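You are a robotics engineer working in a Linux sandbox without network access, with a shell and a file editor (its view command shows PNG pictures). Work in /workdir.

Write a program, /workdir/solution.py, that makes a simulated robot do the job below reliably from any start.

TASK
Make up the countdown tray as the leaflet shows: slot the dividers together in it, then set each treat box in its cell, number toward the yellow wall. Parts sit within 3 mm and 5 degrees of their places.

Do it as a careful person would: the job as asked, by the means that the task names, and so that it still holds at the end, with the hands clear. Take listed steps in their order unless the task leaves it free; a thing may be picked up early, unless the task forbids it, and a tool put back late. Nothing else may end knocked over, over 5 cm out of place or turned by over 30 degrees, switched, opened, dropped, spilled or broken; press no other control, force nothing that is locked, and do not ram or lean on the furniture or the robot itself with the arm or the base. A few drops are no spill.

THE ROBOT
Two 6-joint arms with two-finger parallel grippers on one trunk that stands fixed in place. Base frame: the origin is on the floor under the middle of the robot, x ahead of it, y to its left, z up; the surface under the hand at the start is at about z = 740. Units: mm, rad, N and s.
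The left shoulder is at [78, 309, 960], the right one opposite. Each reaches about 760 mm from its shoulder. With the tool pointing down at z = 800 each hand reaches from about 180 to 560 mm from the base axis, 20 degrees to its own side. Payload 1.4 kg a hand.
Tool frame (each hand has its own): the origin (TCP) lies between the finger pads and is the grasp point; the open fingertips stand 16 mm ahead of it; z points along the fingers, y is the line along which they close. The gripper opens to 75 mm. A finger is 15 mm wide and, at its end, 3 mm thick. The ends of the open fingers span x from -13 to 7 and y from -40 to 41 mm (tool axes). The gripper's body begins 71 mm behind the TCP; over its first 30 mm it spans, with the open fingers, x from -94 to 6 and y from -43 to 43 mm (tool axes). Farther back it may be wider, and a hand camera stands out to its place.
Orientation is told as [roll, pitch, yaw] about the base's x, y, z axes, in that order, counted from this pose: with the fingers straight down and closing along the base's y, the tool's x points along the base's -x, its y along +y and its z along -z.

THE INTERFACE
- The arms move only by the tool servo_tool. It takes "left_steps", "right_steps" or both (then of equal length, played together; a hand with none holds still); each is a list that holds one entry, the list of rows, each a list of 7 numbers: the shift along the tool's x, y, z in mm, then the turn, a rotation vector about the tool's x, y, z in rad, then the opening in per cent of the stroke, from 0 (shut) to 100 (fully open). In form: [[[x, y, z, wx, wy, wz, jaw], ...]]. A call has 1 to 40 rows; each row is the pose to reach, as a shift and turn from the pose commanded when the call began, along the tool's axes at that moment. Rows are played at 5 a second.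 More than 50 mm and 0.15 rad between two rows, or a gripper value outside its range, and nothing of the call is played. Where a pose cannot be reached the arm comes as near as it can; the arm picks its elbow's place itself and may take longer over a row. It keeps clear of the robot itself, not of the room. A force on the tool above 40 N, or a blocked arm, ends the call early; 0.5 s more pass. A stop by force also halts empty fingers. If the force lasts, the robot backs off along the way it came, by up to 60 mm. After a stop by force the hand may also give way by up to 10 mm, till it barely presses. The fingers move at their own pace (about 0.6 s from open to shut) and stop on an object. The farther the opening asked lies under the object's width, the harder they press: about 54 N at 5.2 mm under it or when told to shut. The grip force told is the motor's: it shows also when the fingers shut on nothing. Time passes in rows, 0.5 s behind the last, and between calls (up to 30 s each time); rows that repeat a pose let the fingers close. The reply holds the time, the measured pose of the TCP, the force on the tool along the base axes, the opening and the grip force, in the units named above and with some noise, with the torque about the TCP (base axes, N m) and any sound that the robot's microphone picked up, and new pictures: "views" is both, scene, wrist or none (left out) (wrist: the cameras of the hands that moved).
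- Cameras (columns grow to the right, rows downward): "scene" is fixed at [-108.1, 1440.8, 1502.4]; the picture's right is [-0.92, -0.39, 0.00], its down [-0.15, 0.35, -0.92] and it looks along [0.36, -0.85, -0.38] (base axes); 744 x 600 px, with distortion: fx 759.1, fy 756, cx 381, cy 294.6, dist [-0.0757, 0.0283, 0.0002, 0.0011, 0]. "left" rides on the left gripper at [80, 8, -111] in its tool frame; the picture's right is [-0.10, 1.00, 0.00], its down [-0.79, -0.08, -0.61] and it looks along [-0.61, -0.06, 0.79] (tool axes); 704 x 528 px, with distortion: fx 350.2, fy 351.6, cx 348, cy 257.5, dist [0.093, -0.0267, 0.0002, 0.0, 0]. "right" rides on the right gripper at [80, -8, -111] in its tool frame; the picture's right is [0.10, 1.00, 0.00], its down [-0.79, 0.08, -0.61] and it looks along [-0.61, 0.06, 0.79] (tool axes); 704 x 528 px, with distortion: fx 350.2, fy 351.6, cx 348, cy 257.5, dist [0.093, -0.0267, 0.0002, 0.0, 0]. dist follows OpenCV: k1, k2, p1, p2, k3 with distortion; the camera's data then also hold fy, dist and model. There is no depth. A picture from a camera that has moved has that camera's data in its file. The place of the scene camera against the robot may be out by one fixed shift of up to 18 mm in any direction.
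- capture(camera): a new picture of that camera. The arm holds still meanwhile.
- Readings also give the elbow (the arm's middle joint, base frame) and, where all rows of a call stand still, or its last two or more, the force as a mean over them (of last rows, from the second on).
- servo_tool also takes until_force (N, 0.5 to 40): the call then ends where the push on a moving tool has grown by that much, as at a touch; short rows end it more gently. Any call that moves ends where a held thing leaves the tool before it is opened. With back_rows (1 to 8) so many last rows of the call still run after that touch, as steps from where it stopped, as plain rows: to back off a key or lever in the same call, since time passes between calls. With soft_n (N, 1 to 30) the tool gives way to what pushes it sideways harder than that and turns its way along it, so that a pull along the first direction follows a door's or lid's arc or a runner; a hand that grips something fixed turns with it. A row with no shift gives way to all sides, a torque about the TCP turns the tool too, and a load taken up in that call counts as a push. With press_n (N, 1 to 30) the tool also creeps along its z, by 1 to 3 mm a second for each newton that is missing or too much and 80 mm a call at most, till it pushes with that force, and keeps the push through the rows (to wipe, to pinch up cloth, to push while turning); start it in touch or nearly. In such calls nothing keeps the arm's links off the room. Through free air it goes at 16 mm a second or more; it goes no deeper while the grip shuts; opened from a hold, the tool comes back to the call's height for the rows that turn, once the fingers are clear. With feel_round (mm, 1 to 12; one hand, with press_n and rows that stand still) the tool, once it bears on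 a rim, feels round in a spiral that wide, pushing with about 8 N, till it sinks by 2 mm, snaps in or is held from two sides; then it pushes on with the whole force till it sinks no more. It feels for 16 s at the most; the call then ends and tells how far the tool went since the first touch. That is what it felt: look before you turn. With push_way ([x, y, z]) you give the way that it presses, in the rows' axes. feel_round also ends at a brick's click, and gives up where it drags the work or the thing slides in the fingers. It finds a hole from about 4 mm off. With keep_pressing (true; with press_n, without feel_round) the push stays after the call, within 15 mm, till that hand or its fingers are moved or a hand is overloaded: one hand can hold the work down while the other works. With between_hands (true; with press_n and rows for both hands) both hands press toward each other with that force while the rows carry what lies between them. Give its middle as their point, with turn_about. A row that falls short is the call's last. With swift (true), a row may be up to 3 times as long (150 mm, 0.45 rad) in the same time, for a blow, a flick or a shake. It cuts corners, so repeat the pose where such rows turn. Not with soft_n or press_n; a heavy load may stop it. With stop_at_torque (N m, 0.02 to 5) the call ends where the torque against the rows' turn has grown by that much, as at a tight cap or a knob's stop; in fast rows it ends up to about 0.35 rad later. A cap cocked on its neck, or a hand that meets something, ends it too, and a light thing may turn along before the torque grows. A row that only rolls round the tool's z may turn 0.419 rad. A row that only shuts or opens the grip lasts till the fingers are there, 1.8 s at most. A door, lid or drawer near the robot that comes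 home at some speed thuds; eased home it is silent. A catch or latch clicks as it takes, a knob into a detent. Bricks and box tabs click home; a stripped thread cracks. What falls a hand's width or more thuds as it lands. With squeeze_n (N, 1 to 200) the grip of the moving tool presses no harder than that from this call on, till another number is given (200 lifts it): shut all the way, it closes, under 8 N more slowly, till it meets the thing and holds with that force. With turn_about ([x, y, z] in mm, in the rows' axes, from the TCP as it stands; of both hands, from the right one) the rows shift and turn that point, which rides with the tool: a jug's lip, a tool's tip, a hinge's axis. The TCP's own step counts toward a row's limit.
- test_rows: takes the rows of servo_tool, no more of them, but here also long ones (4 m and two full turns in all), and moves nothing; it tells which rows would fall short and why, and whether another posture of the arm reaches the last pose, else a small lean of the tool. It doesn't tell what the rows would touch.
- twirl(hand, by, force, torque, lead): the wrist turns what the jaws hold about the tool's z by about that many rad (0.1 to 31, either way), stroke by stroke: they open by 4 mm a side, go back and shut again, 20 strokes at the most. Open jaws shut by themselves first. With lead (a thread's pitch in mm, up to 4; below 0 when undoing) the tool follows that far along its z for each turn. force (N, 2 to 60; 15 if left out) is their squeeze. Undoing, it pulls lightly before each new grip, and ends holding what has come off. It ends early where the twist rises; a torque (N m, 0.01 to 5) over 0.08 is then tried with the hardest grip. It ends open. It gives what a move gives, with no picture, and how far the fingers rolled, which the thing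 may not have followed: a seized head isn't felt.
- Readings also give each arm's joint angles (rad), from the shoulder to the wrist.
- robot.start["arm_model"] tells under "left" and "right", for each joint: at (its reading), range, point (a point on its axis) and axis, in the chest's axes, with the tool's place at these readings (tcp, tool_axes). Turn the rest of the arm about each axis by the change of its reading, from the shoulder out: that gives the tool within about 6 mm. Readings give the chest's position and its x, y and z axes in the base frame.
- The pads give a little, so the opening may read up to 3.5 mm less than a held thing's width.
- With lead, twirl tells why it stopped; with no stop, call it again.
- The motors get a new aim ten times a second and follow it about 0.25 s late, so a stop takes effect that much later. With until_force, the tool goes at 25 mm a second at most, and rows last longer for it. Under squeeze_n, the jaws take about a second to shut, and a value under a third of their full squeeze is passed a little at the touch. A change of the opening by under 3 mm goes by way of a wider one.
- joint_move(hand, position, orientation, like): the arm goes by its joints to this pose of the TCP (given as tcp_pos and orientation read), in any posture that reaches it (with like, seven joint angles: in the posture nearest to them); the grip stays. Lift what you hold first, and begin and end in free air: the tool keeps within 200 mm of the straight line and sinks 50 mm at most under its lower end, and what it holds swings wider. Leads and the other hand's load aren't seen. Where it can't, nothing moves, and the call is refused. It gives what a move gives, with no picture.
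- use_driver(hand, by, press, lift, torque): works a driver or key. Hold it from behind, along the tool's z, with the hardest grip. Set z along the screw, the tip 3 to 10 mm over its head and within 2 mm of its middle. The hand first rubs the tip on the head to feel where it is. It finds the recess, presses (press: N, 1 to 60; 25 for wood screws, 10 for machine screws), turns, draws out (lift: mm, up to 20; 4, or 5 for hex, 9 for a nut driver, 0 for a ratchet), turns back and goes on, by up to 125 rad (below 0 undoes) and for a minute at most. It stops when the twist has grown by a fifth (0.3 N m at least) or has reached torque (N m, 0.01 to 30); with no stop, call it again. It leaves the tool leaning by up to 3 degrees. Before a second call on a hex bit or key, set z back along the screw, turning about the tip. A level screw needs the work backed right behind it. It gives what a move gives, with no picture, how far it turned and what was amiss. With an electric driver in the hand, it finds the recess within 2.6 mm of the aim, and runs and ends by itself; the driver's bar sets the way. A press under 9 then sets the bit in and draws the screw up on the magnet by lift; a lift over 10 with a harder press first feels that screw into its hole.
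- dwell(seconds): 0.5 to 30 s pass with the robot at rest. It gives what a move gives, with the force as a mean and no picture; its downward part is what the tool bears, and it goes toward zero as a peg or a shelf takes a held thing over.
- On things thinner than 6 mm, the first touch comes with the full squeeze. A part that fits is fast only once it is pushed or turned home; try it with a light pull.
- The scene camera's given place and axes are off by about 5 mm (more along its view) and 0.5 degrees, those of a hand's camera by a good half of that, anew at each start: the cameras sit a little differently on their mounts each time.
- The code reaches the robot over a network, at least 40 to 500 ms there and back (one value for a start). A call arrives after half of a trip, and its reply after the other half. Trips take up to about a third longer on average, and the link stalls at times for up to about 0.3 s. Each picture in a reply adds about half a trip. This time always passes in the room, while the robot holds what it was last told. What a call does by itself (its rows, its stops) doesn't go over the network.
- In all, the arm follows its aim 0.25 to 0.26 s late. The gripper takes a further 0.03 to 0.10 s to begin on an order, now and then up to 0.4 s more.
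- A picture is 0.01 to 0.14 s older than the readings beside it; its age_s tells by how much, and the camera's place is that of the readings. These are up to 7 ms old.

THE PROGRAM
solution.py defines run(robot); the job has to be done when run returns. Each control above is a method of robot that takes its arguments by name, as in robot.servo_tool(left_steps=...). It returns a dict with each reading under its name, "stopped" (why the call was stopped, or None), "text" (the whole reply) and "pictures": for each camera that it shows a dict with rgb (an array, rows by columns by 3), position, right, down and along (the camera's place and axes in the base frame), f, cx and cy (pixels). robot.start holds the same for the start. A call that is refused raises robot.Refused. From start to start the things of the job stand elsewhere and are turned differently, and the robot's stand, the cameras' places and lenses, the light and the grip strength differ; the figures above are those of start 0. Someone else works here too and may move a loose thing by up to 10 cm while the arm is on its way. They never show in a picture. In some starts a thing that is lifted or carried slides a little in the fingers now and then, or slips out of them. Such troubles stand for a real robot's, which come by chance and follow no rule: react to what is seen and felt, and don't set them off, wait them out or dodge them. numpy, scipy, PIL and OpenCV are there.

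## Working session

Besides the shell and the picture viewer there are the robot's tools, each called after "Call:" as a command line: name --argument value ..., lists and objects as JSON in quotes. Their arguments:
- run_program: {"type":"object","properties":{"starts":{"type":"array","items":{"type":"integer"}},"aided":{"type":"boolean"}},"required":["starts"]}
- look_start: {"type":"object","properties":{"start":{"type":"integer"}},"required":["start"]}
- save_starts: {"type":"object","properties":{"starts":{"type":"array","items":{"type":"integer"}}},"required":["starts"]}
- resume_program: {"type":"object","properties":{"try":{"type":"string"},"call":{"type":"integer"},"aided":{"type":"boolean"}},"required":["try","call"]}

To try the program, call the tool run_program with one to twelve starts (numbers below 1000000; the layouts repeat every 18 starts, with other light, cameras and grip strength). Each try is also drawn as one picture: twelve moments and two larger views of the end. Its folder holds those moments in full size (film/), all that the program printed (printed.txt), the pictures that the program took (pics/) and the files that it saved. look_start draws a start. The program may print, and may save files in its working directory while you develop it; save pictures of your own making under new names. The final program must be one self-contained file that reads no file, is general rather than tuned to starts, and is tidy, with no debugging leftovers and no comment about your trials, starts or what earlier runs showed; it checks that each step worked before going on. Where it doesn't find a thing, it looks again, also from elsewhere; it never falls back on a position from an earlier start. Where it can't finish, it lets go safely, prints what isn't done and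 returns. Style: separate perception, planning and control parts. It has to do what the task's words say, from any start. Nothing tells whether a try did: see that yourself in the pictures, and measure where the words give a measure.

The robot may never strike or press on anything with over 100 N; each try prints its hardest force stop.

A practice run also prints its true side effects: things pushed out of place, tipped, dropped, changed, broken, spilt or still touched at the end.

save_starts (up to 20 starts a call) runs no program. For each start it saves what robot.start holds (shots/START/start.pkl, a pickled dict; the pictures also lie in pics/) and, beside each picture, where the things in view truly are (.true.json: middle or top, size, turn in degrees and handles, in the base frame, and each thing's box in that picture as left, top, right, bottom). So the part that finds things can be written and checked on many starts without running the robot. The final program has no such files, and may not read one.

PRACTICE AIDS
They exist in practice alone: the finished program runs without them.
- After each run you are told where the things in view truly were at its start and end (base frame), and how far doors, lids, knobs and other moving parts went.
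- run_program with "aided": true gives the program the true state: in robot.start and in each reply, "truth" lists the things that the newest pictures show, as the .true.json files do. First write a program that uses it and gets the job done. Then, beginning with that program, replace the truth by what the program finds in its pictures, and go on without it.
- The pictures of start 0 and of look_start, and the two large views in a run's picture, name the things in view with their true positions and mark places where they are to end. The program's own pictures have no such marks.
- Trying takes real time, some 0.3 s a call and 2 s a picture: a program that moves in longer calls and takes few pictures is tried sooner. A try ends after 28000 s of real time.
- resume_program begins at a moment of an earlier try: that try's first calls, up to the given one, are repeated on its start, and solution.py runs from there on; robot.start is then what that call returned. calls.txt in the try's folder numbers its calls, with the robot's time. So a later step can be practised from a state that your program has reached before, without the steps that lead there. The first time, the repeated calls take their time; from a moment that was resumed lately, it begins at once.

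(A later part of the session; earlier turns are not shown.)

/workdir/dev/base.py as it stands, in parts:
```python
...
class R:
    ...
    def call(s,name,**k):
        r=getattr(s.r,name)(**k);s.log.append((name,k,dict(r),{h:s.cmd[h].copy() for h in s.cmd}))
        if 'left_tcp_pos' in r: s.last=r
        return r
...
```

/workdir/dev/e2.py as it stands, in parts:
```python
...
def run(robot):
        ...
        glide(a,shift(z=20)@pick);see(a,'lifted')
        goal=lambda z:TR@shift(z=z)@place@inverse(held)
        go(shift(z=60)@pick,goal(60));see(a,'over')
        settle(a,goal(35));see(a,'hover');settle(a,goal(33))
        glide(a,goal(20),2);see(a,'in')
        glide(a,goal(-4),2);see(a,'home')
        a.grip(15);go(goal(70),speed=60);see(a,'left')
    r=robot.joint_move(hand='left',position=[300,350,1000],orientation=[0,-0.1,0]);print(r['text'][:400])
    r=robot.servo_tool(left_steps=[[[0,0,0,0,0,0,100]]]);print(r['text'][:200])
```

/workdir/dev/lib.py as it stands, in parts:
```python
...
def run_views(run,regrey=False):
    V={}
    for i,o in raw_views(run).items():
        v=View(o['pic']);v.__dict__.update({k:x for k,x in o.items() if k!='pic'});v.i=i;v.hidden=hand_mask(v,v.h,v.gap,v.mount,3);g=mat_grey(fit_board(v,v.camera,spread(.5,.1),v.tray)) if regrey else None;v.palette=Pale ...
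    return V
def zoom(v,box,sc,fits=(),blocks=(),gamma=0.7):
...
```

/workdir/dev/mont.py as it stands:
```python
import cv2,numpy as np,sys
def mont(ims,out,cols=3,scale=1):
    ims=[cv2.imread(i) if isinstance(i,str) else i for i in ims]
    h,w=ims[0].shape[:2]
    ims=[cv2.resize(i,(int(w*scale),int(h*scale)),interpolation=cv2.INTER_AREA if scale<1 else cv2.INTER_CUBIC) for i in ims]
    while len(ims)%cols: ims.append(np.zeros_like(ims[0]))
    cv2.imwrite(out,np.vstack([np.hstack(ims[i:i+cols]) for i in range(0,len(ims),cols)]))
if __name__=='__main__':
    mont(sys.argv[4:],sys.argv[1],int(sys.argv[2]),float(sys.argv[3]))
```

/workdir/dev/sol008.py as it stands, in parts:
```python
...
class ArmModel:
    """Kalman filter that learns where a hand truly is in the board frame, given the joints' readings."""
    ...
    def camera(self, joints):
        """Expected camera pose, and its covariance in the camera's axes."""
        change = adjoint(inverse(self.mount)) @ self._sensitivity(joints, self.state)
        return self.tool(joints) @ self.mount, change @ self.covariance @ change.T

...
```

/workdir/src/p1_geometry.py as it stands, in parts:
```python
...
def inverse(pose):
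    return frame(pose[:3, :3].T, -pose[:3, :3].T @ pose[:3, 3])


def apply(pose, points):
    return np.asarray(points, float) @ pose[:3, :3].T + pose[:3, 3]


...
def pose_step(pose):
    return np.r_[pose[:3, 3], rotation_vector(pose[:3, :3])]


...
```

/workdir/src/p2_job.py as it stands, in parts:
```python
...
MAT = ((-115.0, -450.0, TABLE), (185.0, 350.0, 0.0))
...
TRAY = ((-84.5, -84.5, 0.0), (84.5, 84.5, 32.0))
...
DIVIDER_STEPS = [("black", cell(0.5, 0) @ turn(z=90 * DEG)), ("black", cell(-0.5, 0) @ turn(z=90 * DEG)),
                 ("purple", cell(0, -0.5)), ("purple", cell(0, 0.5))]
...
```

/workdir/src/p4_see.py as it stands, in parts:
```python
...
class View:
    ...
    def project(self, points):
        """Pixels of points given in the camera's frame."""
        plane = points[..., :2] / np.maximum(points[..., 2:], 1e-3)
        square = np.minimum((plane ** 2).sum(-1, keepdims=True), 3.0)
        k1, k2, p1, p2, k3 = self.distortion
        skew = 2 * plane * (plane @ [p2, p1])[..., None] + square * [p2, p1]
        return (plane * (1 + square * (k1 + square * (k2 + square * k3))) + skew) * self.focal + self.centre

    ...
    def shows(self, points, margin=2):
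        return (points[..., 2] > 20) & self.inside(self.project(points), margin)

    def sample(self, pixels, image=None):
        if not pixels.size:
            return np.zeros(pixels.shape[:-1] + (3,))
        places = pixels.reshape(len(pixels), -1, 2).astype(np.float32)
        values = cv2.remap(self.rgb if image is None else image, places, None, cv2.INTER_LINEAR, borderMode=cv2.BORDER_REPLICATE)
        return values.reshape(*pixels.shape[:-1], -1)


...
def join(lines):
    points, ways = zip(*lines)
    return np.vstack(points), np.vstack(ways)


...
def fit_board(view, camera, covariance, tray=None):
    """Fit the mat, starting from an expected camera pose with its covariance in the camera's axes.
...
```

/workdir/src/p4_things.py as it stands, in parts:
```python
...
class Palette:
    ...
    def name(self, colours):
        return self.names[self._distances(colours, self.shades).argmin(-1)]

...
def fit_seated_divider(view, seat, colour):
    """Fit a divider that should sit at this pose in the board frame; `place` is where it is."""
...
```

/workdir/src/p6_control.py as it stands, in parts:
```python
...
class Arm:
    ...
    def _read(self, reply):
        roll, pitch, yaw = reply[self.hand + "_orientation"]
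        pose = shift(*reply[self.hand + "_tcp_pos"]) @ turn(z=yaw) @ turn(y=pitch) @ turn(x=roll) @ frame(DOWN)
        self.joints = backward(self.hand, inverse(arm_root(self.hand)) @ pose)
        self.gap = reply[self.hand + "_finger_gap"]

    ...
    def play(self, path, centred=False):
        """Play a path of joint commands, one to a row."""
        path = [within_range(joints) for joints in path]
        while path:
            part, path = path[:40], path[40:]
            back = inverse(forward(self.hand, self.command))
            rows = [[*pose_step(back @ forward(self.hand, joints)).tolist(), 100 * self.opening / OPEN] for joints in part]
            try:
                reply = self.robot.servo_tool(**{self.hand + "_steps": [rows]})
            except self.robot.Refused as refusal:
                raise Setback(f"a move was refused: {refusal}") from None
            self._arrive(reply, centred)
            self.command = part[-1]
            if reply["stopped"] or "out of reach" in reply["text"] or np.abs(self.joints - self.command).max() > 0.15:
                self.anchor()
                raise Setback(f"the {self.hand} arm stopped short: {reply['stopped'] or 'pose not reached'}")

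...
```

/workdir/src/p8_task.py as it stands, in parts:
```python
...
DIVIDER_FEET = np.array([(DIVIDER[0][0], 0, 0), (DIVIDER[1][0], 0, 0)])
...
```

```bash
cd /workdir; cat src/p8_task.py
```

```text
# ======================================================================================
# The task
# ======================================================================================

DIVIDER_FEET = np.array([(DIVIDER[0][0], 0, 0), (DIVIDER[1][0], 0, 0)])
CELL_TRIALS = ((0, 0), (0, 0), (1.5, 0), (-1.5, 0), (0, 1.5), (0, -1.5))
DETOUR_COST = 2.0
ATTEMPTS = 7


# ---- Dividers ---------------------------------------------------------------------------------

def search_divider(worker, part):
    for view in worker.search_views(part.lost_at):
        worker.note_rack([view])
        if part.pose is not None:
            return
    raise Setback("it is not to be seen")


def take_divider(worker, part, grasp):
    """Lift a divider out of the rack, or out of grooves in which it does not sit right."""
    def sighted(covariance):
        view = worker.look()
        fit = fit_divider(view, inverse(view.camera) @ part.pose, covariance, part.colour)
        dbg("   rack", fit.inliers, len(fit.errors), (view.camera @ fit.pose)[:3, 3])  # DEV
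        return view, fit

    arm = worker.arm
    arm.opening = OPENINGS[DIVIDER][0]
    worker.travel(shift(z=35) @ part.pose @ grasp, exact=True)
    view, fit = sighted(spread((2, 1, 0.3), (1, 0.2, 0.5)))
    if fit.inliers < 25:
        part.pose, part.lost_at = None, part.pose[:3, 3]
        raise Setback("it is not where it was seen")
    part.pose = shift(z=part.pose[2, 3]) @ flat(view.camera @ fit.pose)
    arm.approach(part.pose @ grasp, 25, 2.0)
    worker.close_on(part, inverse(grasp))
    part.held = part.gripped = arm.model.mount @ sighted(spread((1, 0.7, 0.2), (1, 0.2, 0.7)))[1].pose
    dbg("   gripped", pose_step(grasp @ part.held) * [1, 1, 1, 57, 57, 57])  # DEV
    worker.lift(TRAY[1][2] + 8 if worker.scene.in_tray(part.pose) else 18)


def to_and_fro(width):
    return (width, -width, 0) if width else (0,)


def slot_divider(worker, part, place):
    """Dip the near end into its groove, lower the far end, and push it home. An end that misses feels sideways."""
    def tool_at(*where):
        return worker.scene.tray @ place @ tilted_divider(*where) @ inverse(part.held)

    def feet():
        dbg("      feet", apply(inverse(worker.scene.tray @ place) @ arm.pose @ part.held, DIVIDER_FEET).ravel())  # DEV
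        return apply(inverse(worker.scene.tray @ place) @ arm.pose @ part.held, DIVIDER_FEET)

    def near_end_enters():
        arm.glide(tool_at(0.5, 0, RIM - 8, DIVIDER_TILT))
        near = feet()[0]
        for width in (0, 2, 2.5, 4):
            dbg("     near", width)  # DEV
            inward = -1.3 if near[2] < RIM - 4 else 0.5
            arm.glide(*(tool_at(inward, sideways, RIM - 8, 0.9 * DIVIDER_TILT) for sideways in to_and_fro(width)), speed=5)
            near = feet()[0]
            if near[2] < RIM - 4 and near[0] < DIVIDER[0][0] + 0.6:
                return True
        return False

    def far_end_enters():
        for swing in (0, 1.2 * DEG, 2.2 * DEG):
            dbg("     far", swing / DEG)  # DEV
            arm.glide(*(tool_at(-1.3, 0, RIM - 12, 1.4 * DEG, angle) for angle in to_and_fro(swing)), speed=3 if swing else 10)
            if feet()[1, 2] < RIM - 4:
                return True
        return False

    arm = worker.arm
    for _ in range(5):
        worker.hover(place @ tilted_divider(0.5, 0, RIM + 10, DIVIDER_TILT))
        if not worker.reaches(worker.scene.tray @ place):
            raise Setback("it has turned too far in the fingers")
        arm.settle(tool_at(0.5, 0, RIM + 4, DIVIDER_TILT), apply(part.held, DIVIDER_FEET), 0.9)
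        feet()  # DEV
        if near_end_enters() and far_end_enters():
            arm.glide(tool_at(0, 0, -2.5, 0))
            if feet()[:, 2].max() < 10:
                return
        say("   missed")  # DEV
        worker.lift(TRAY[1][2] + 6)
    raise Setback("it does not enter its grooves")


def check_divider(worker, part, place):
    """See from the side whether a divider has gone all the way down."""
    seat = worker.scene.tray @ place
    worker.travel(plan_side_view(worker.scene, worker.arm.model, worker.arm.pose, seat))
    view = worker.look()
    fit = fit_seated_divider(view, worker.scene.tray @ place, part.colour)
    say("   divider", fit.inliers, len(fit.errors), apply(inverse(worker.scene.tray @ place) @ fit.place, DIVIDER_FEET).ravel())  # DEV
    if fit.inliers < 25:
        part.pose, part.lost_at = None, seat[:3, 3]
        raise Setback("it does not show in its grooves")
    part.pose, part.seated = fit.place, worker.scene.sits_right(part, fit.place)
    if not part.seated:
        raise Setback("it stands proud of its grooves")


def place_divider(worker, part):
    if part.pose is None:
        search_divider(worker, part)
    move = plan_divider(worker.scene, worker.models, part)
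    if move is None:
        raise Setback("it is out of reach")
    dbg("  plan", move.hand, "%.1f" % move.cost, "pitch", round(math.asin(-move.grasp[2, 0]) / DEG))  # DEV
    place = part.place @ turn(z=move.flip)
    worker.use(move.hand)
    take_divider(worker, part, move.grasp)
    slot_divider(worker, part, place)
    part.pose = worker.scene.tray @ place
    worker.let_go(OPENINGS[DIVIDER][1])
    check_divider(worker, part, place)


# ---- Treat boxes ---------------------------------------------------------------------------------

def spot_box(scene, view, part):
    """The fit of a box that stands on the table or in a free cell anywhere in a picture, or None."""
    fits = [fit_seated_box(view, scene.tray @ other.place, part.colour) for other in scene.boxes if not other.seated]
    return max(filter(seated_fit_is_good, fits), key=lambda fit: fit.support, default=None) or find_box(view, part.colour)


def search_box(worker, part):
    say("SEARCH", part.name, part.lost_at)  # DEV
    for view in worker.search_views(part.lost_at):
        fit = spot_box(worker.scene, view, part)
        if fit is not None:
            part.pose, part.seated = fit.place, worker.scene.sits_right(part, fit.place)
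            say("   found", part.pose[:3, 3], part.seated)  # DEV
            return
    raise Setback("it is not to be seen")


def reach_box(worker, part, detour_cost):
    """Bring the better hand close to a box, and see it from there; gives the move."""
    scene = worker.scene
    for _ in range(5):
        move = plan_box(scene, worker.models, part, detour_cost)
        if move is None:
            part.pose, part.lost_at = None, part.pose[:3, 3]
            raise Setback("it is out of reach")
        dbg("  plan", move.hand, "%.1f" % move.cost, "pitch", round(math.asin(-move.grasp[2, 0]) / DEG), move.goal is not None and move.goal[:2, 3])  # DEV
        worker.use(move.hand).opening = OPENINGS[BOX][0]
        worker.travel(backed_off(part.pose @ move.grasp))
        view = worker.look()
        fit = refit_box(view, part.pose, part.colour)
        dbg("   box shown %.2f sup %.2f col %.2f knob %.2f lead %.2f" % (fit.shown, fit.support, fit.colour, fit.knob, fit.knob_lead), pose_step(inverse(part.pose) @ fit.place) * [1, 1, 1, 57, 57, 57])  # DEV
        if scene.in_tray(part.pose) or not box_fit_is_good(fit) or fit.support < 0.85:
            fit = spot_box(scene, view, part)
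        if fit is None:
            part.pose, part.lost_at = None, part.pose[:3, 3]
            raise Setback("it is not where it was seen")
        change, part.pose = pose_step(inverse(part.pose) @ fit.place), fit.place
        if np.linalg.norm(change[:3]) < 10 and np.linalg.norm(change[3:]) < 9 * DEG:
            return move
        say("MOVED", part.name, change * [1, 1, 1, 57, 57, 57])  # DEV
    raise Setback("it does not stay where it was seen")


def take_box(worker, part, grasp):
    arm = worker.arm
    arm.approach(part.pose @ grasp, 45)
    held = inverse(arm.pose) @ part.pose
    held[1, 3] -= apply(held, (KNOB_X, 0, 50))[1]    # the closing fingers centre the knob
    worker.close_on(part, held)
    if worker.scene.in_tray(part.pose):
        worker.lift(TRAY[1][2] + 8)


def seat_box(worker, part):
    """Lower a box into its cell; if it lands on an edge, lift it and aim anew."""
    def tool_at(height, offset=(0, 0)):
        return worker.scene.tray @ part.place @ shift(*offset, height) @ inverse(part.held)

    def height():
        dbg("      box", pose_step(inverse(worker.scene.tray @ part.place) @ arm.pose @ part.held) * [1, 1, 1, 57, 57, 57])  # DEV
        return worker.feet(worker.scene.tray @ part.place)[:, 2].mean()

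    arm = worker.arm
    for offset in CELL_TRIALS:
        worker.hover(part.place @ shift(z=BOX[1][2] + 9))
        if not worker.reaches(worker.scene.tray @ part.place):
            raise Setback("it has turned too far in the fingers")
        arm.glide(tool_at(RIM + 8, offset), tool_at(RIM - 7, offset), speed=20)
        if height() < RIM - 3.5:
            arm.glide(tool_at(-1.5), speed=25)
            if height() < 8:
                arm.approach(tool_at(0.5), 12, 1.3)
                return
        say("   missed")  # DEV
        worker.lift(TRAY_FLOOR + BOX[1][2] + 7)
    raise Setback("it does not enter its cell")


def check_box(worker, view, part):
    """Note whether a picture shows a box right in its cell; if not, it has to be sought."""
    seat = worker.scene.tray @ part.place
    fit = fit_seated_box(view, seat, part.colour)
    part.seated = seated_fit_is_good(fit) and worker.scene.sits_right(part, fit.place)
    (dbg if part.seated else say)("   seated", part.colour, "shown %.2f sup %.2f col %.2f knob %.2f" % (fit.shown, fit.support, fit.colour, fit.knob), pose_step(inverse(seat) @ fit.place) * [1, 1, 1, 57, 57, 57])  # DEV
    part.pose, part.lost_at = None, seat[:3, 3]


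def place_box(worker, part):
    if part.pose is None:
        search_box(worker, part)
    for detours in range(0 if part.seated else 4):
        move = reach_box(worker, part, DETOUR_COST * 2 ** detours)
        take_box(worker, part, move.grasp)
        if move.goal is None:
            seat_box(worker, part)
            part.pose = worker.scene.tray @ part.place
            worker.let_go(OPENINGS[BOX][1])
            check_box(worker, worker.look(), part)
            return
        worker.set_down(move.goal)


# ---- The whole job ---------------------------------------------------------------------------------

def persist(worker, step, part):
    """Try a step for a part until it sits in its place; tells whether it does."""
    for _ in range(ATTEMPTS):
        say(part.name)  # DEV
        try:
            worker.free_hand()
            step(worker, part)
        except Setback as setback:
            print(f"The {part.name}: {setback}.")
            say("SETBACK", setback)  # DEV
            worker.scene.failures += [worker.arm.pose] if worker.arm else []
        if part.seated:
            break
    return part.seated


def inspect(worker):
    """Look over the whole tray once more."""
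    view = next(worker.search_views(worker.scene.tray[:3, 3] + (0, 0, BOX[1][2])))
    for part in worker.scene.boxes:
        if part.seated:
            check_box(worker, view, part)


def make_up_tray(worker):
    scene = worker.scene
    worker.survey()
    for part in scene.boxes:
        if part.pose is None:
            with contextlib.suppress(Setback):
                search_box(worker, part)
    if all(persist(worker, place_divider, part) for part in scene.dividers):
        for last_round in (False, True):
            for part in scene.boxes:
                if not part.seated:
                    persist(worker, place_box, part)
            if not last_round:
                worker.free_hand()
                inspect(worker)


def run(robot):
    worker = Worker(robot)
    for step in (make_up_tray, Worker.free_hand, Worker.park):
        try:
            step(worker)
        except Setback as setback:
            print(f"Stopped: {setback}.")
    left = [part.name for part in worker.scene.dividers + worker.scene.boxes if not part.seated]
    print("Not in place: " + ", ".join(left) + "." if left else "The tray is made up.")
```

```bash
cd /workdir; ls runs | tail -20; cat dev/lib.py dev/t33.py dev/t21.py dev/pic.py; cat runs/010_start60/printed.txt | cut -c1-220 | head -60
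```

```text
003_start15
004_start12
005_start20
006_start33
007_start19
007_start36
008_start38
008_start39
008_start41
008_start43
008_start48
008_start51
009_start56
009_start66
010_start55
010_start60
010_start61
010_start62
010_start63
010_start65
import glob,pickle,sys,json
sys.path.insert(0,'/workdir/dev')
from mont import mont
for _f in sorted(glob.glob('/workdir/src/p*.py')): exec(compile(open(_f).read(),_f,'exec'))
def dbg(*a): pass
say=print
np.set_printoptions(precision=2,suppress=True,linewidth=200)
class Fake:
    def __init__(s,start): s.start=start
def truth(s):
    T={}
    for c in ['scene','right','left']:
        for t in json.load(open(f'/workdir/shots/{s}/pics/000_{c}.true.json'))['things']: T.setdefault(t['name'],t)
    d=min([t for c in ['scene','right','left'] for t in json.load(open(f'/workdir/shots/{s}/pics/000_{c}.true.json'))['things'] if 'divider' in t['name']],key=lambda t:t['centre'][1])
    T['tray']=(d['centre'][0],d['centre'][1]-125)
    return T
def bgr(v): return v.rgb[...,::-1].astype(np.uint8).copy()
def dots(im,uv,col,r=1):
    for p in uv: cv2.circle(im,tuple(np.round(p).astype(int)),r,col,-1)
def load_views():
    V=[]
    for o in pickle.load(open('/workdir/dev/views.pkl','rb')):
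        v=View(o['pic']);v.__dict__.update({k:x for k,x in o.items() if k!='pic'});v.hidden=hand_mask(v,v.h,v.gap,v.mount,3);v.on_board=True;g=mat_grey(fit_board(v,v.camera,spread(.5,.1),np.eye(4)));v.palette=Palette(g if g is not None else np.full(3,v.level/3.1));V.append(v)
    return V
def raw_views(run):
    import os
    d=glob.glob('/workdir/runs/%s*'%run)[0]
    return pickle.load(open(d+'/views.pkl','rb')) if os.path.exists(d+'/views.pkl') else pickle.load(open(d+'/log.pkl','rb'))[1]
def run_views(run,regrey=False):
    V={}
    for i,o in raw_views(run).items():
        v=View(o['pic']);v.__dict__.update({k:x for k,x in o.items() if k!='pic'});v.i=i;v.hidden=hand_mask(v,v.h,v.gap,v.mount,3);g=mat_grey(fit_board(v,v.camera,spread(.5,.1),v.tray)) if regrey else None;v.palette=Palette(v.grey if g is None else g);V[i]=v
    return V
def zoom(v,box,sc,fits=(),blocks=(),gamma=0.7):
    x0,y0,x1,y1=box;im=(255*(v.rgb[y0:y1,x0:x1,::-1]/255.)**gamma).astype(np.uint8);im=cv2.resize(im,None,fx=sc,fy=sc,interpolation=cv2.INTER_CUBIC)
    P=lambda uv:(uv-[x0-.5,y0-.5])*sc
    for f in fits:
        dots(im,P(f.matches[:,5:7])[np.abs(f.errors)<.8],(0,255,0));dots(im,P(f.matches[:,5:7])[np.abs(f.errors)>=.8],(0,0,255))
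    for pose,b,col in blocks:
        for fs in (1,2): dots(im,P(v.project(apply(pose,block_edges(inverse(pose)[:3,3],b,1.0,fs,0)[0]))),col,0)
    return im
exec(open('/workdir/dev/lib.py').read())
ims=[]
V=run_views('010_start62');v=V[148];ims.append(zoom(v,(0,0,704,400),1))
for run,i in (('010_start62',41),('010_start61',37),('010_start63',37)):
    v=run_views(run)[i];seat=v.tray@DIVIDER_STEPS[0][1]@turn(z=math.pi);f=fit_seated_divider(v,seat,'black')
    ims.append(zoom(v,(0,0,704,400),1,[f],[(inverse(v.camera)@seat,DIVIDER,(255,255,0))]))
mont(ims,'pics/a.png',2,1)
L,R=pickle.load(open('/workdir/runs/010_start60/log.pkl','rb'))
m=ArmModel('right',np.eye(4));m.__dict__.update(R[144]['model'])
for i in (10,108,244):
    q=np.delete(L[i][2]['right_joint angles'],2);T=m.tool(q);print(q,'centre',apply(T,(-44,0,-166.3)),m.root[:3,3])
exec(open('/workdir/dev/lib.py').read())
import time
def setup(s):
    T=truth(s);tr=T['tray'];sc=Scene();sc.base=shift(-tr[0],-tr[1],-746)
    models={}
    for h in SIDE:
        m=ArmModel(h,np.eye(4));m.root=shift(-tr[0],-tr[1])@m.root;m.state[4]=0;models[h]=m
    for p,y in zip(sc.dividers,(125,209,167,251)): p.pose=shift(y=y)
    for p in sc.boxes:
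        t=T.get(p.name)
        if t: p.pose=shift(t['centre'][0]-tr[0],t['centre'][1]-tr[1],t['foot_top_z'][0]-746+(2 if t['tilt'] else 0))@turn(z=(t['yaw']+90)*DEG)
    return sc,models,tr
def pit(g): return round(math.asin(np.clip(-g[2,0],-1,1))/DEG)
if __name__=='__main__':
  for s in map(int,sys.argv[1:]):
    sc,models,tr=setup(s);t0=time.time();out=[]
    for p in sc.dividers:
        m=plan_divider(sc,models,p)
        if m is None: out.append('NONE');continue
        G=sc.tray@p.place@turn(z=m.flip);md=models[m.hand]
        r=plan_route(md,shift(z=15)@p.pose@m.grasp,shift(z=40)@G@m.grasp,np.vstack([hand_balls(m.hand,3),part_balls(DIVIDER,inverse(m.grasp))]),sc.blocks(p))
        out.append('%s%.1f p%d o%d h%s'%(m.hand[0],m.cost,pit(m.grasp),round(apply(m.grasp,(0,0,16))[0]),r and round((md.tool(r[len(r)//2])@inverse(m.grasp))[2,3])));p.seated=True
    print(s,tr,out);out=[]
    for p in sc.boxes:
        if p.pose is None: p.seated=True;continue
        o=p.colour
        for k in range(4):
            m=plan_box(sc,models,p,2.0+2*k)
            if m is None: o+=' NONE';break
            G=sc.tray@p.place if m.goal is None else m.goal;md=models[m.hand]
            r=plan_route(md,shift(z=15)@p.pose@m.grasp,shift(z=40)@G@m.grasp,np.vstack([hand_balls(m.hand,14),part_balls(BOX,inverse(m.grasp))]),sc.blocks(p))
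            o+=' %s%.1f p%d h%s'%(m.hand[0],m.cost,pit(m.grasp),r and round((md.tool(r[len(r)//2])@inverse(m.grasp))[2,3]))
            if m.goal is None: break
            p.pose=m.goal;o+=' >'
        p.seated=True;out.append(o)
    print('   ',' | '.join(out),round(time.time()-t0,1))
import pickle,sys,cv2,numpy as np
sys.path.insert(0,'/workdir/dev')
from mont import mont
import glob
L=pickle.load(open(glob.glob('/workdir/runs/%s*'%sys.argv[1])[0]+'/log.pkl','rb'))
L=L[0] if isinstance(L,tuple) else L
cols=int(sys.argv[2]);sc=float(sys.argv[3]);crop=eval(sys.argv[4]);ims=[]
for i in map(int,sys.argv[5:]):
    im=list(L[i][2]['pictures'].values())[0]['rgb'][...,::-1].copy()
    im=(255*(im/255.)**0.8).astype(np.uint8)
    if crop: im=im[crop[1]:crop[3],crop[0]:crop[2]].copy()
    cv2.putText(im,str(i),(3,14),0,.5,(0,0,255),1);ims.append(im)
mont(ims,'/workdir/pics/a.png',cols,sc)
[20 t23] black divider
[39 t81]    divider 164 164 [-80.56   0.06   0.46  80.44   0.19   0.21]
[39 t81] black divider
[59 t137]    divider 163 164 [-80.61   0.12   1.25  80.39   0.36   0.48]
[59 t137] purple divider
[78 t182]    divider 159 163 [-80.43   0.14  -0.46  80.57   0.04  -0.14]
[78 t182] purple divider
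[96 t224]    divider 159 160 [-80.57  -0.01  -0.14  80.43  -0.16   0.3 ]
[96 t224] green treat box
[123 t291] white treat box
[135 t320] orange treat box
[148 t354]    CALL stopped in row 16 (right hand): the arm was blocked; the commanded pose is now the measured one []
The orange treat box: the right arm stopped short: stopped in row 16 (right hand): the arm was blocked; the commanded pose is now the measured one.
[149 t355] SETBACK the right arm stopped short: stopped in row 16 (right hand): the arm was blocked; the commanded pose is now the measured one
[149 t355] orange treat box
[166 t395] red treat box
[175 t418]    missed
[185 t438] yellow treat box
[200 t476] purple treat box
[213 t508]    CALL stopped in row 17 (right hand): the arm was blocked; the commanded pose is now the measured one []
The purple treat box: the right arm stopped short: stopped in row 17 (right hand): the arm was blocked; the commanded pose is now the measured one.
[214 t509] SETBACK the right arm stopped short: stopped in row 17 (right hand): the arm was blocked; the commanded pose is now the measured one
[214 t509] purple treat box
[231 t548] black treat box
[256 t612] pink treat box
[270 t646] teal treat box
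[283 t678]    CALL stopped in row 17 (right hand): the force on the tool passed its limit at 40 N (the readings are from after the stop); the commanded pose is now the measured one []
The teal treat box: the right arm stopped short: stopped in row 17 (right hand): the force on the tool passed its limit at 40 N (the readings are from after the stop); the commanded pose is now the measured one.
[284 t679] SETBACK the right arm stopped short: stopped in row 17 (right hand): the force on the tool passed its limit at 40 N (the readings are from after the stop); the commanded pose is now the measured one
[284 t679] teal treat box
[302 t717]    seated white shown 0.50 sup 0.92 col 1.00 knob 0.73 [-0.41  0.04  0.15 -0.17 -0.09 -0.34]
[302 t717] white treat box
[302 t717] SEARCH white treat box [52.31  1.53  4.  ]
[304 t720]    found [51.38  1.85  4.83] True
The tray is made up.
real 986 cpu 39 calls 306 pics 65
```

View /workdir/runs/010_start60/film.png

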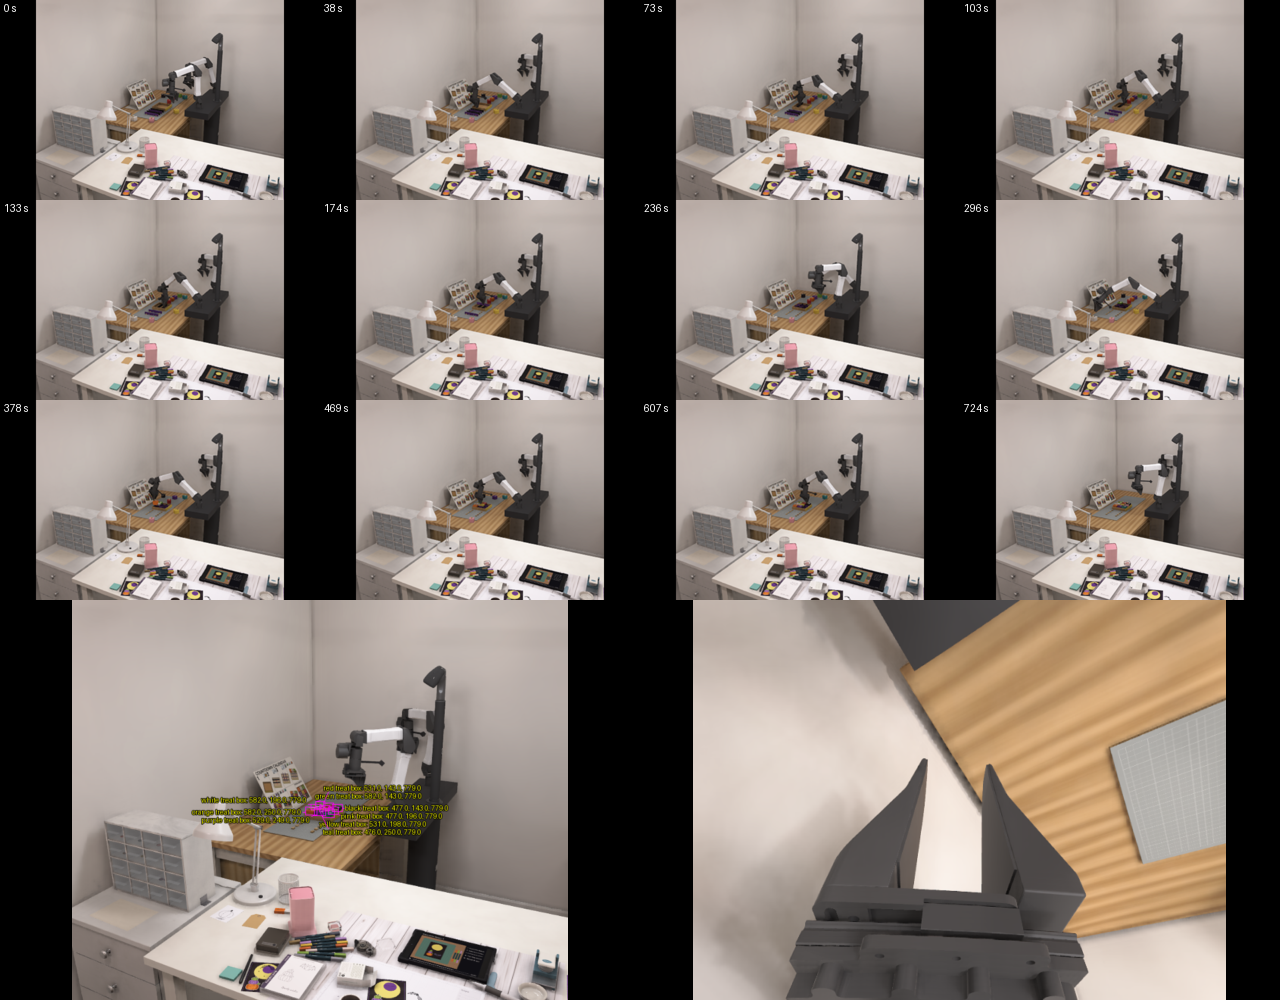

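```bash
cd /workdir; cat > dev/t34.py <<'EOF'
exec(open('/workdir/dev/lib.py').read())
for run in ('010_start55','010_start60','010_start61','010_start62','010_start63','010_start65','009_start66','009_start56'):
    V=run_views(run);out=[];gone=[]
    for i,v in V.items():
        if v.caller=='check_divider':
            n=sum(p['seated'] for p in v.parts[:4]);c,pl=DIVIDER_STEPS[n];seat=v.tray@pl
            f=fit_seated_divider(v,seat,c);e=apply(inverse(seat),v.camera[:3,3])
            out.append('%d %s %s n%d eye%s z%s'%(i,c[0],v.on_board,f.inliers,e.round(),apply(inverse(seat)@f.place,DIVIDER_FEET)[:,2].round(1)))
        if v.caller=='hover':
            points = [(x, y, z) for x in np.linspace(-76, 76, 9) for y in np.linspace(-76, 76, 9) for z in (6, 26)]
            seen = apply(inverse(v.camera) @ v.tray, points);col = v.sample(v.project(seen[v.shows(seen)]))
            g=(v.palette.name(col)=='grey').mean()
            if g>0.04: gone.append('%d %s %.2f/%d'%(i,v.load[:6],g,len(col)))
    print(run);print('  '+'\n  '.join(out));print('  GONE',gone,'offboard',[(i,v.caller) for i,v in V.items() if not v.on_board])
EOF
python dev/t34.py
```

```text
010_start55
  38 b True n154 eye[-111.   67.  171.] z[-0.8 -0.6]
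  59 b True n154 eye[-127.   65.  149.] z[1.2 1.4]
  77 p True n141 eye[-110.  -83.  166.] z[-0.3 -0.5]
  96 p True n117 eye[-132.  -79.  161.] z[0.1 0.7]
  GONE [] offboard [(178, 'reach_box'), (220, 'reach_box'), (222, 'reach_box')]
010_start60
  39 b True n164 eye[103.  70. 172.] z[0.2 0.5]
  59 b True n163 eye[ 99.  71. 185.] z[0.5 1.3]
  78 p True n159 eye[-104.   77.  177.] z[-0.5 -0.1]
  96 p True n159 eye[-107.   79.  179.] z[-0.1  0.3]
  GONE [] offboard [(125, 'reach_box'), (258, 'reach_box')]
010_start61
  37 b False n128 eye[114.  61. 180.] z[-12.3 -11.2]
  63 b True n168 eye[100.  68. 185.] z[0.6 0.6]
  80 p True n158 eye[-112.   84.  172.] z[0.3 0.5]
  97 p True n153 eye[-103.   82.  183.] z[-0.8  0.4]
  GONE ['170 orange 0.06/71', '198 red tr 0.06/102'] offboard [(37, 'check_divider'), (126, 'reach_box'), (234, 'reach_box')]
010_start62
  41 b False n81 eye[159.  72. 110.] z[-18.1 -16.2]
  61 b True n140 eye[125.  62. 147.] z[1.  1.8]
  80 p True n133 eye[-124.   83.  139.] z[0.3 0.4]
  99 p True n136 eye[-119.   85.  144.] z[-0.4 -0.4]
  GONE ['148 orange 0.17/48', '158 orange 0.14/56', '168 orange 0.16/51', '189 orange 0.19/48', '199 orange 0.12/48', '209 orange 0.14/51', '231 orange 0.20/46', '241 orange 0.18/45', '251 orange 0.16/43', '272 orange 0.17/47', '282 orange 0.13/52', '292 orange 0.16/49', '313 orange 0.17/47', '323 orange 0.20/45', '333 orange 0.18/44', '355 orange 0.15/47', '365 orange 0.14/50', '375 orange 0.15/47', '397 orange 0.16/44', '407 orange 0.14/49', '417 orange 0.14/49', '438 red tr 0.09/97', '455 yellow 0.05/84', '536 teal t 0.05/153', '554 orange 0.06/49'] offboard [(41, 'check_divider'), (449, 'reach_box')]
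010_start63
  37 b True n148 eye[152.  65. 124.] z[0.7 1. ]
  56 b True n145 eye[123.  68. 154.] z[0.4 1.1]
  74 p True n132 eye[-125.   81.  147.] z[0.2 0.5]
  91 p True n146 eye[-118.   82.  152.] z[-0.1 -0. ]
  GONE ['138 orange 0.09/58', '205 black  0.04/156'] offboard []
010_start65
  37 b True n147 eye[151.  68. 123.] z[0.9 1.1]
  55 b True n150 eye[121.  67. 159.] z[0.  0.3]
  73 p True n142 eye[-126.   81.  148.] z[0.4 0.4]
  91 p True n150 eye[-115.   82.  160.] z[-1.   0.1]
  GONE ['159 red tr 0.04/97'] offboard [(182, 'reach_box')]
009_start66
  37 b True n163 eye[110.  66. 167.] z[0.6 1.3]
  81 b True n171 eye[ 97.  63. 187.] z[0.6 1.3]
  100 p True n158 eye[-107.   81.  173.] z[-0.4  0.3]
  131 p True n154 eye[-101.   83.  184.] z[-0.6  0.1]
  GONE [] offboard [(158, 'reach_box'), (167, 'reach_box')]
009_start56
  80 b True n141 eye[153.  63. 123.] z[0.7 0.7]
  97 b True n151 eye[125.  63. 154.] z[0.2 0.4]
  133 p True n139 eye[-131.   85.  143.] z[-0.1  0.4]
  158 p True n149 eye[-120.   85.  158.] z[-0.2  0.2]
  GONE ['208 red tr 0.10/70', '278 black  0.05/153'] offboard [(175, 'reach_box'), (189, 'reach_box'), (219, 'reach_box'), (223, 'reach_box'), (227, 'reach_box'), (231, 'reach_box'), (235, 'reach_box'), (239, 'reach_box'), (243, 'reach_box'), (246, 'reach_box'), (287, 'reach_box'), (330, 'reach_box'), (334, 'reach_box'), (338, 'reach_box'), (342, 'reach_box'), (346, 'reach_box'), (350, 'reach_box'), (354, 'reach_box')]
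```

```bash
cd /workdir; cat > dev/t35.py <<'EOF'
exec(open('/workdir/dev/lib.py').read())
ims=[]
for run,i in (('010_start62',41),('010_start61',37)):
    v=run_views(run)[i];m=ArmModel(v.h,v.mount);m.__dict__.update(v.model)
    cam,cov=m.camera(v.joints);print('sd',np.sqrt(np.diag(cov))*[1,1,1,57,57,57])
    f=fit_board(v,cam,cov,v.tray);print(f.inliers,len(f.errors),pose_step(inverse(cam)@inverse(f.pose))*[1,1,1,57,57,57])
    ims.append(zoom(v,(0,0,704,528),1,[f],[(inverse(cam)@v.tray,TRAY,(255,255,0)),(inverse(cam),MAT,(255,0,255))]))
    for k in (0.25,4,16):
        f=fit_board(v,cam,cov*k,v.tray);print(k,f.inliers,len(f.errors),pose_step(inverse(cam)@inverse(f.pose))*[1,1,1,57,57,57])
mont(ims,'pics/a.png',2,1)
EOF
python dev/t35.py; grep -n -B8 -A3 '^  37    look' runs/010_start61/debug.txt | cut -c1-150;  grep -n -B8 -A3 '^  41    look' runs/010_start62/debug.txt | cut -c1-150
```

```text
sd [0.96 0.76 1.19 0.15 0.17 0.18]
27 46 [ 1.98 -1.07 -0.43 -0.01  0.12  0.19]
29-  29       settle 0.49 [ 0.18 -0.28  0.68] [ 0.2   0.22 -2.42  0.57 -0.37  0.08]
30-  29       feet [-79.71   0.16  32.67  80.67   0.35  46.72]
31-  30       feet [-78.84  -0.36  21.24  81.55  -0.5   35.26]
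32-  30      near 0
33-  31       feet [-81.16   0.13  17.07  79.3   -0.07  30.31]
34-  31      far 0.0
35-  32       feet [-80.98   1.42  16.18  79.96   1.26  20.7 ]
36-  33       feet [-80.24   1.76   0.55  80.76   1.93   0.68]
37:  37    look False 150 tray 133 138 [0.3  0.22] -0.03
38-  37    divider 128 130 [-80.5   -0.2  -11.16  80.49  -0.23 -12.26]
39-  37 black divider
40-  37   plan left 1.0 pitch 5
34-  33       feet [-78.91   2.86  26.73  81.38   3.02  41.81]
35-  33      near 0
36-  34       feet [-78.1    1.48  23.06  82.29   0.66  37.01]
37-  34      near 2
38-  35       feet [-81.24   0.78  19.19  79.24   0.77  32.08]
39-  35      far 0.0
40-  36       feet [-80.86   0.15  16.25  80.08  -0.13  20.53]
41-  37       feet [-79.87   0.72   0.48  81.13   0.42   0.6 ]
42:  41    look False 27 tray 0 0 [0.05 0.48] 0.01
43-  41    divider 81 83 [-80.49  -0.08 -16.19  80.49  -0.08 -18.11]
44-  41 black divider
45-  41   plan left 1.7 pitch 22Traceback (most recent call last):
  File "/workdir/dev/t35.py", line 7, in <module>
    ims.append(zoom(v,(0,0,704,528),1,[f],[(inverse(cam)@v.tray,TRAY,(255,255,0)),(inverse(cam),MAT,(255,0,255))]))
               ~~~~^^^^^^^^^^^^^^^^^^^^^^^^^^^^^^^^^^^^^^^^^^^^^^^^^^^^^^^^^^^^^^^^^^^^^^^^^^^^^^^^^^^^^^^^^^^^^^^
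  File "<string>", line 40, in zoom
  File "<string>", line 19, in dots
cv2.error: OpenCV(4.12.0) :-1: error: (-5:Bad argument) in function 'circle'
> Overload resolution failed:
>  - Can't parse 'center'. Sequence item with index 0 has a wrong type
>  - Can't parse 'center'. Sequence item with index 0 has a wrong type
```

View /workdir/pics/a.png

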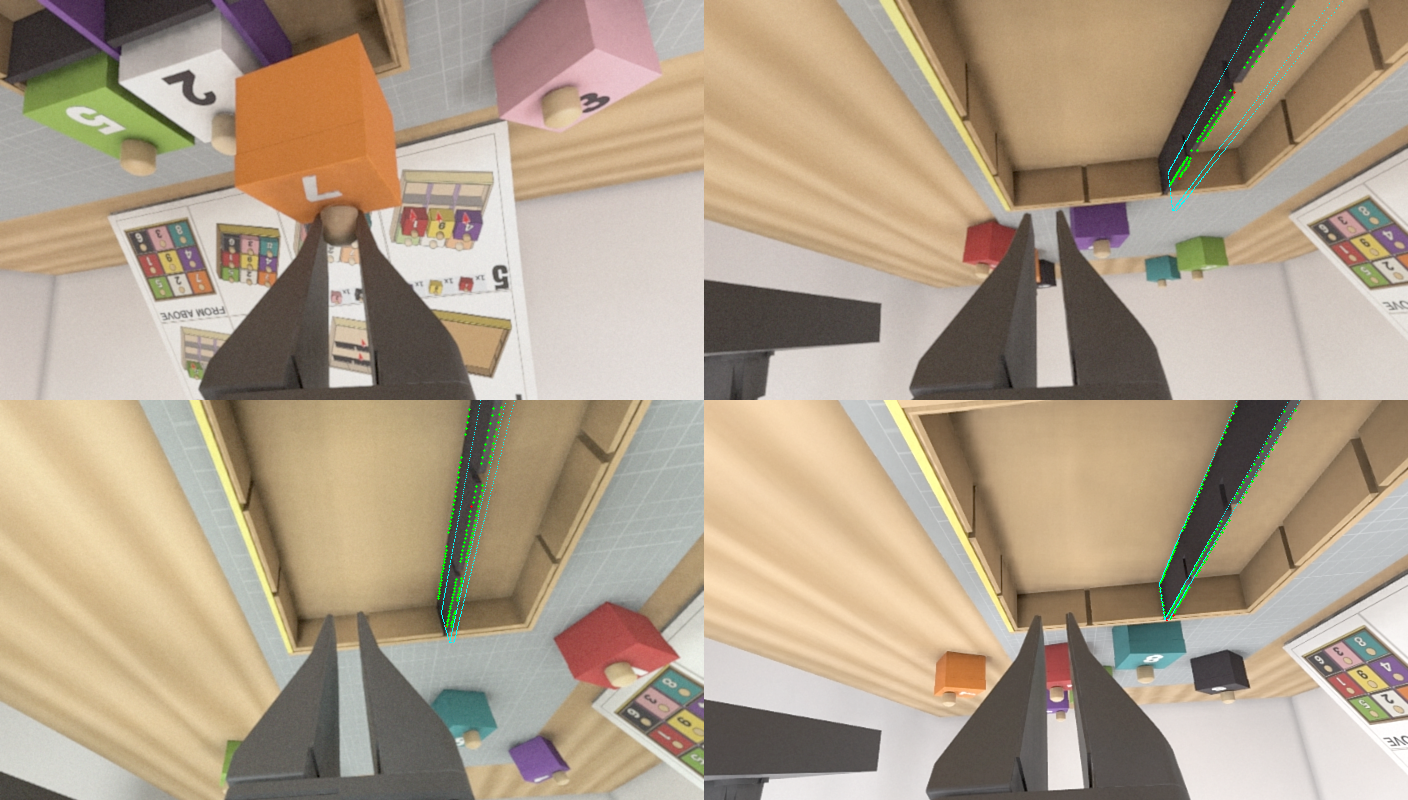

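```bash
cd /workdir; cat > dev/t36.py <<'EOF'
exec(open('/workdir/dev/lib.py').read())
for run in ('010_start55','010_start60','010_start61','010_start62','010_start63','010_start65','009_start66','009_start56'):
    L,R=pickle.load(open('/workdir/runs/%s/log.pkl'%run,'rb'));out=[]
    for i,o in R.items():
        h=o['h'];a,b=L[i-1][2],L[i][2]
        if h+'_tcp_pos' not in b: print('no reading');break
        d=np.linalg.norm(np.subtract(a[h+'_tcp_pos'],b[h+'_tcp_pos']));e=np.abs(np.subtract(a[h+'_orientation'],b[h+'_orientation'])).max()
        if d>0.8 or e>0.004: out.append('%d %s %.1f %.3f %s'%(i,o['caller'][:9],d,e,o['on_board']))
    print(run,len(R),out)
L,R=pickle.load(open('/workdir/runs/010_start62/log.pkl','rb'))
for i in (38,39,40,41): print(L[i][0],L[i][2]['t'],L[i][2]['left_tcp_pos'],L[i][2]['left_joint angles'],L[i][0]=='servo_tool' and len(L[i][1]['left_steps'][0]))
print(np.array(L[40][1]['left_steps'][0]));print(L[40][2]['text'][:300]);print(L[41][2]['pictures']['left']['age_s'])
EOF
python dev/t36.py
```

```text
no reading
010_start55 55 []
no reading
010_start60 62 []
no reading
010_start61 65 []
no reading
010_start62 176 []
no reading
010_start63 54 []
no reading
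010_start65 55 []
no reading
009_start66 63 []
no reading
009_start56 86 []
servo_tool 99.2 [557.6, 20.5, 776.7] [0.389, 1.276, 0.0, 0.668, 0.915, 0.922, -1.068] 1
servo_tool 100.7 [557.3, 20.1, 804.0] [0.389, 1.251, 0.0, 0.609, 0.998, 0.922, -1.068] 3
servo_tool 103.2 [473.5, 25.4, 824.8] [0.447, 0.813, 0.0, 1.361, 0.674, 0.934, -1.002] 7Traceback (most recent call last):
  File "/workdir/dev/t36.py", line 11, in <module>
    for i in (38,39,40,41): print(L[i][0],L[i][2]['t'],L[i][2]['left_tcp_pos'],L[i][2]['left_joint angles'],L[i][0]=='servo_tool' and len(L[i][1]['left_steps'][0]))
                                          ~~~~~~~^^^^^
KeyError: 't'
```

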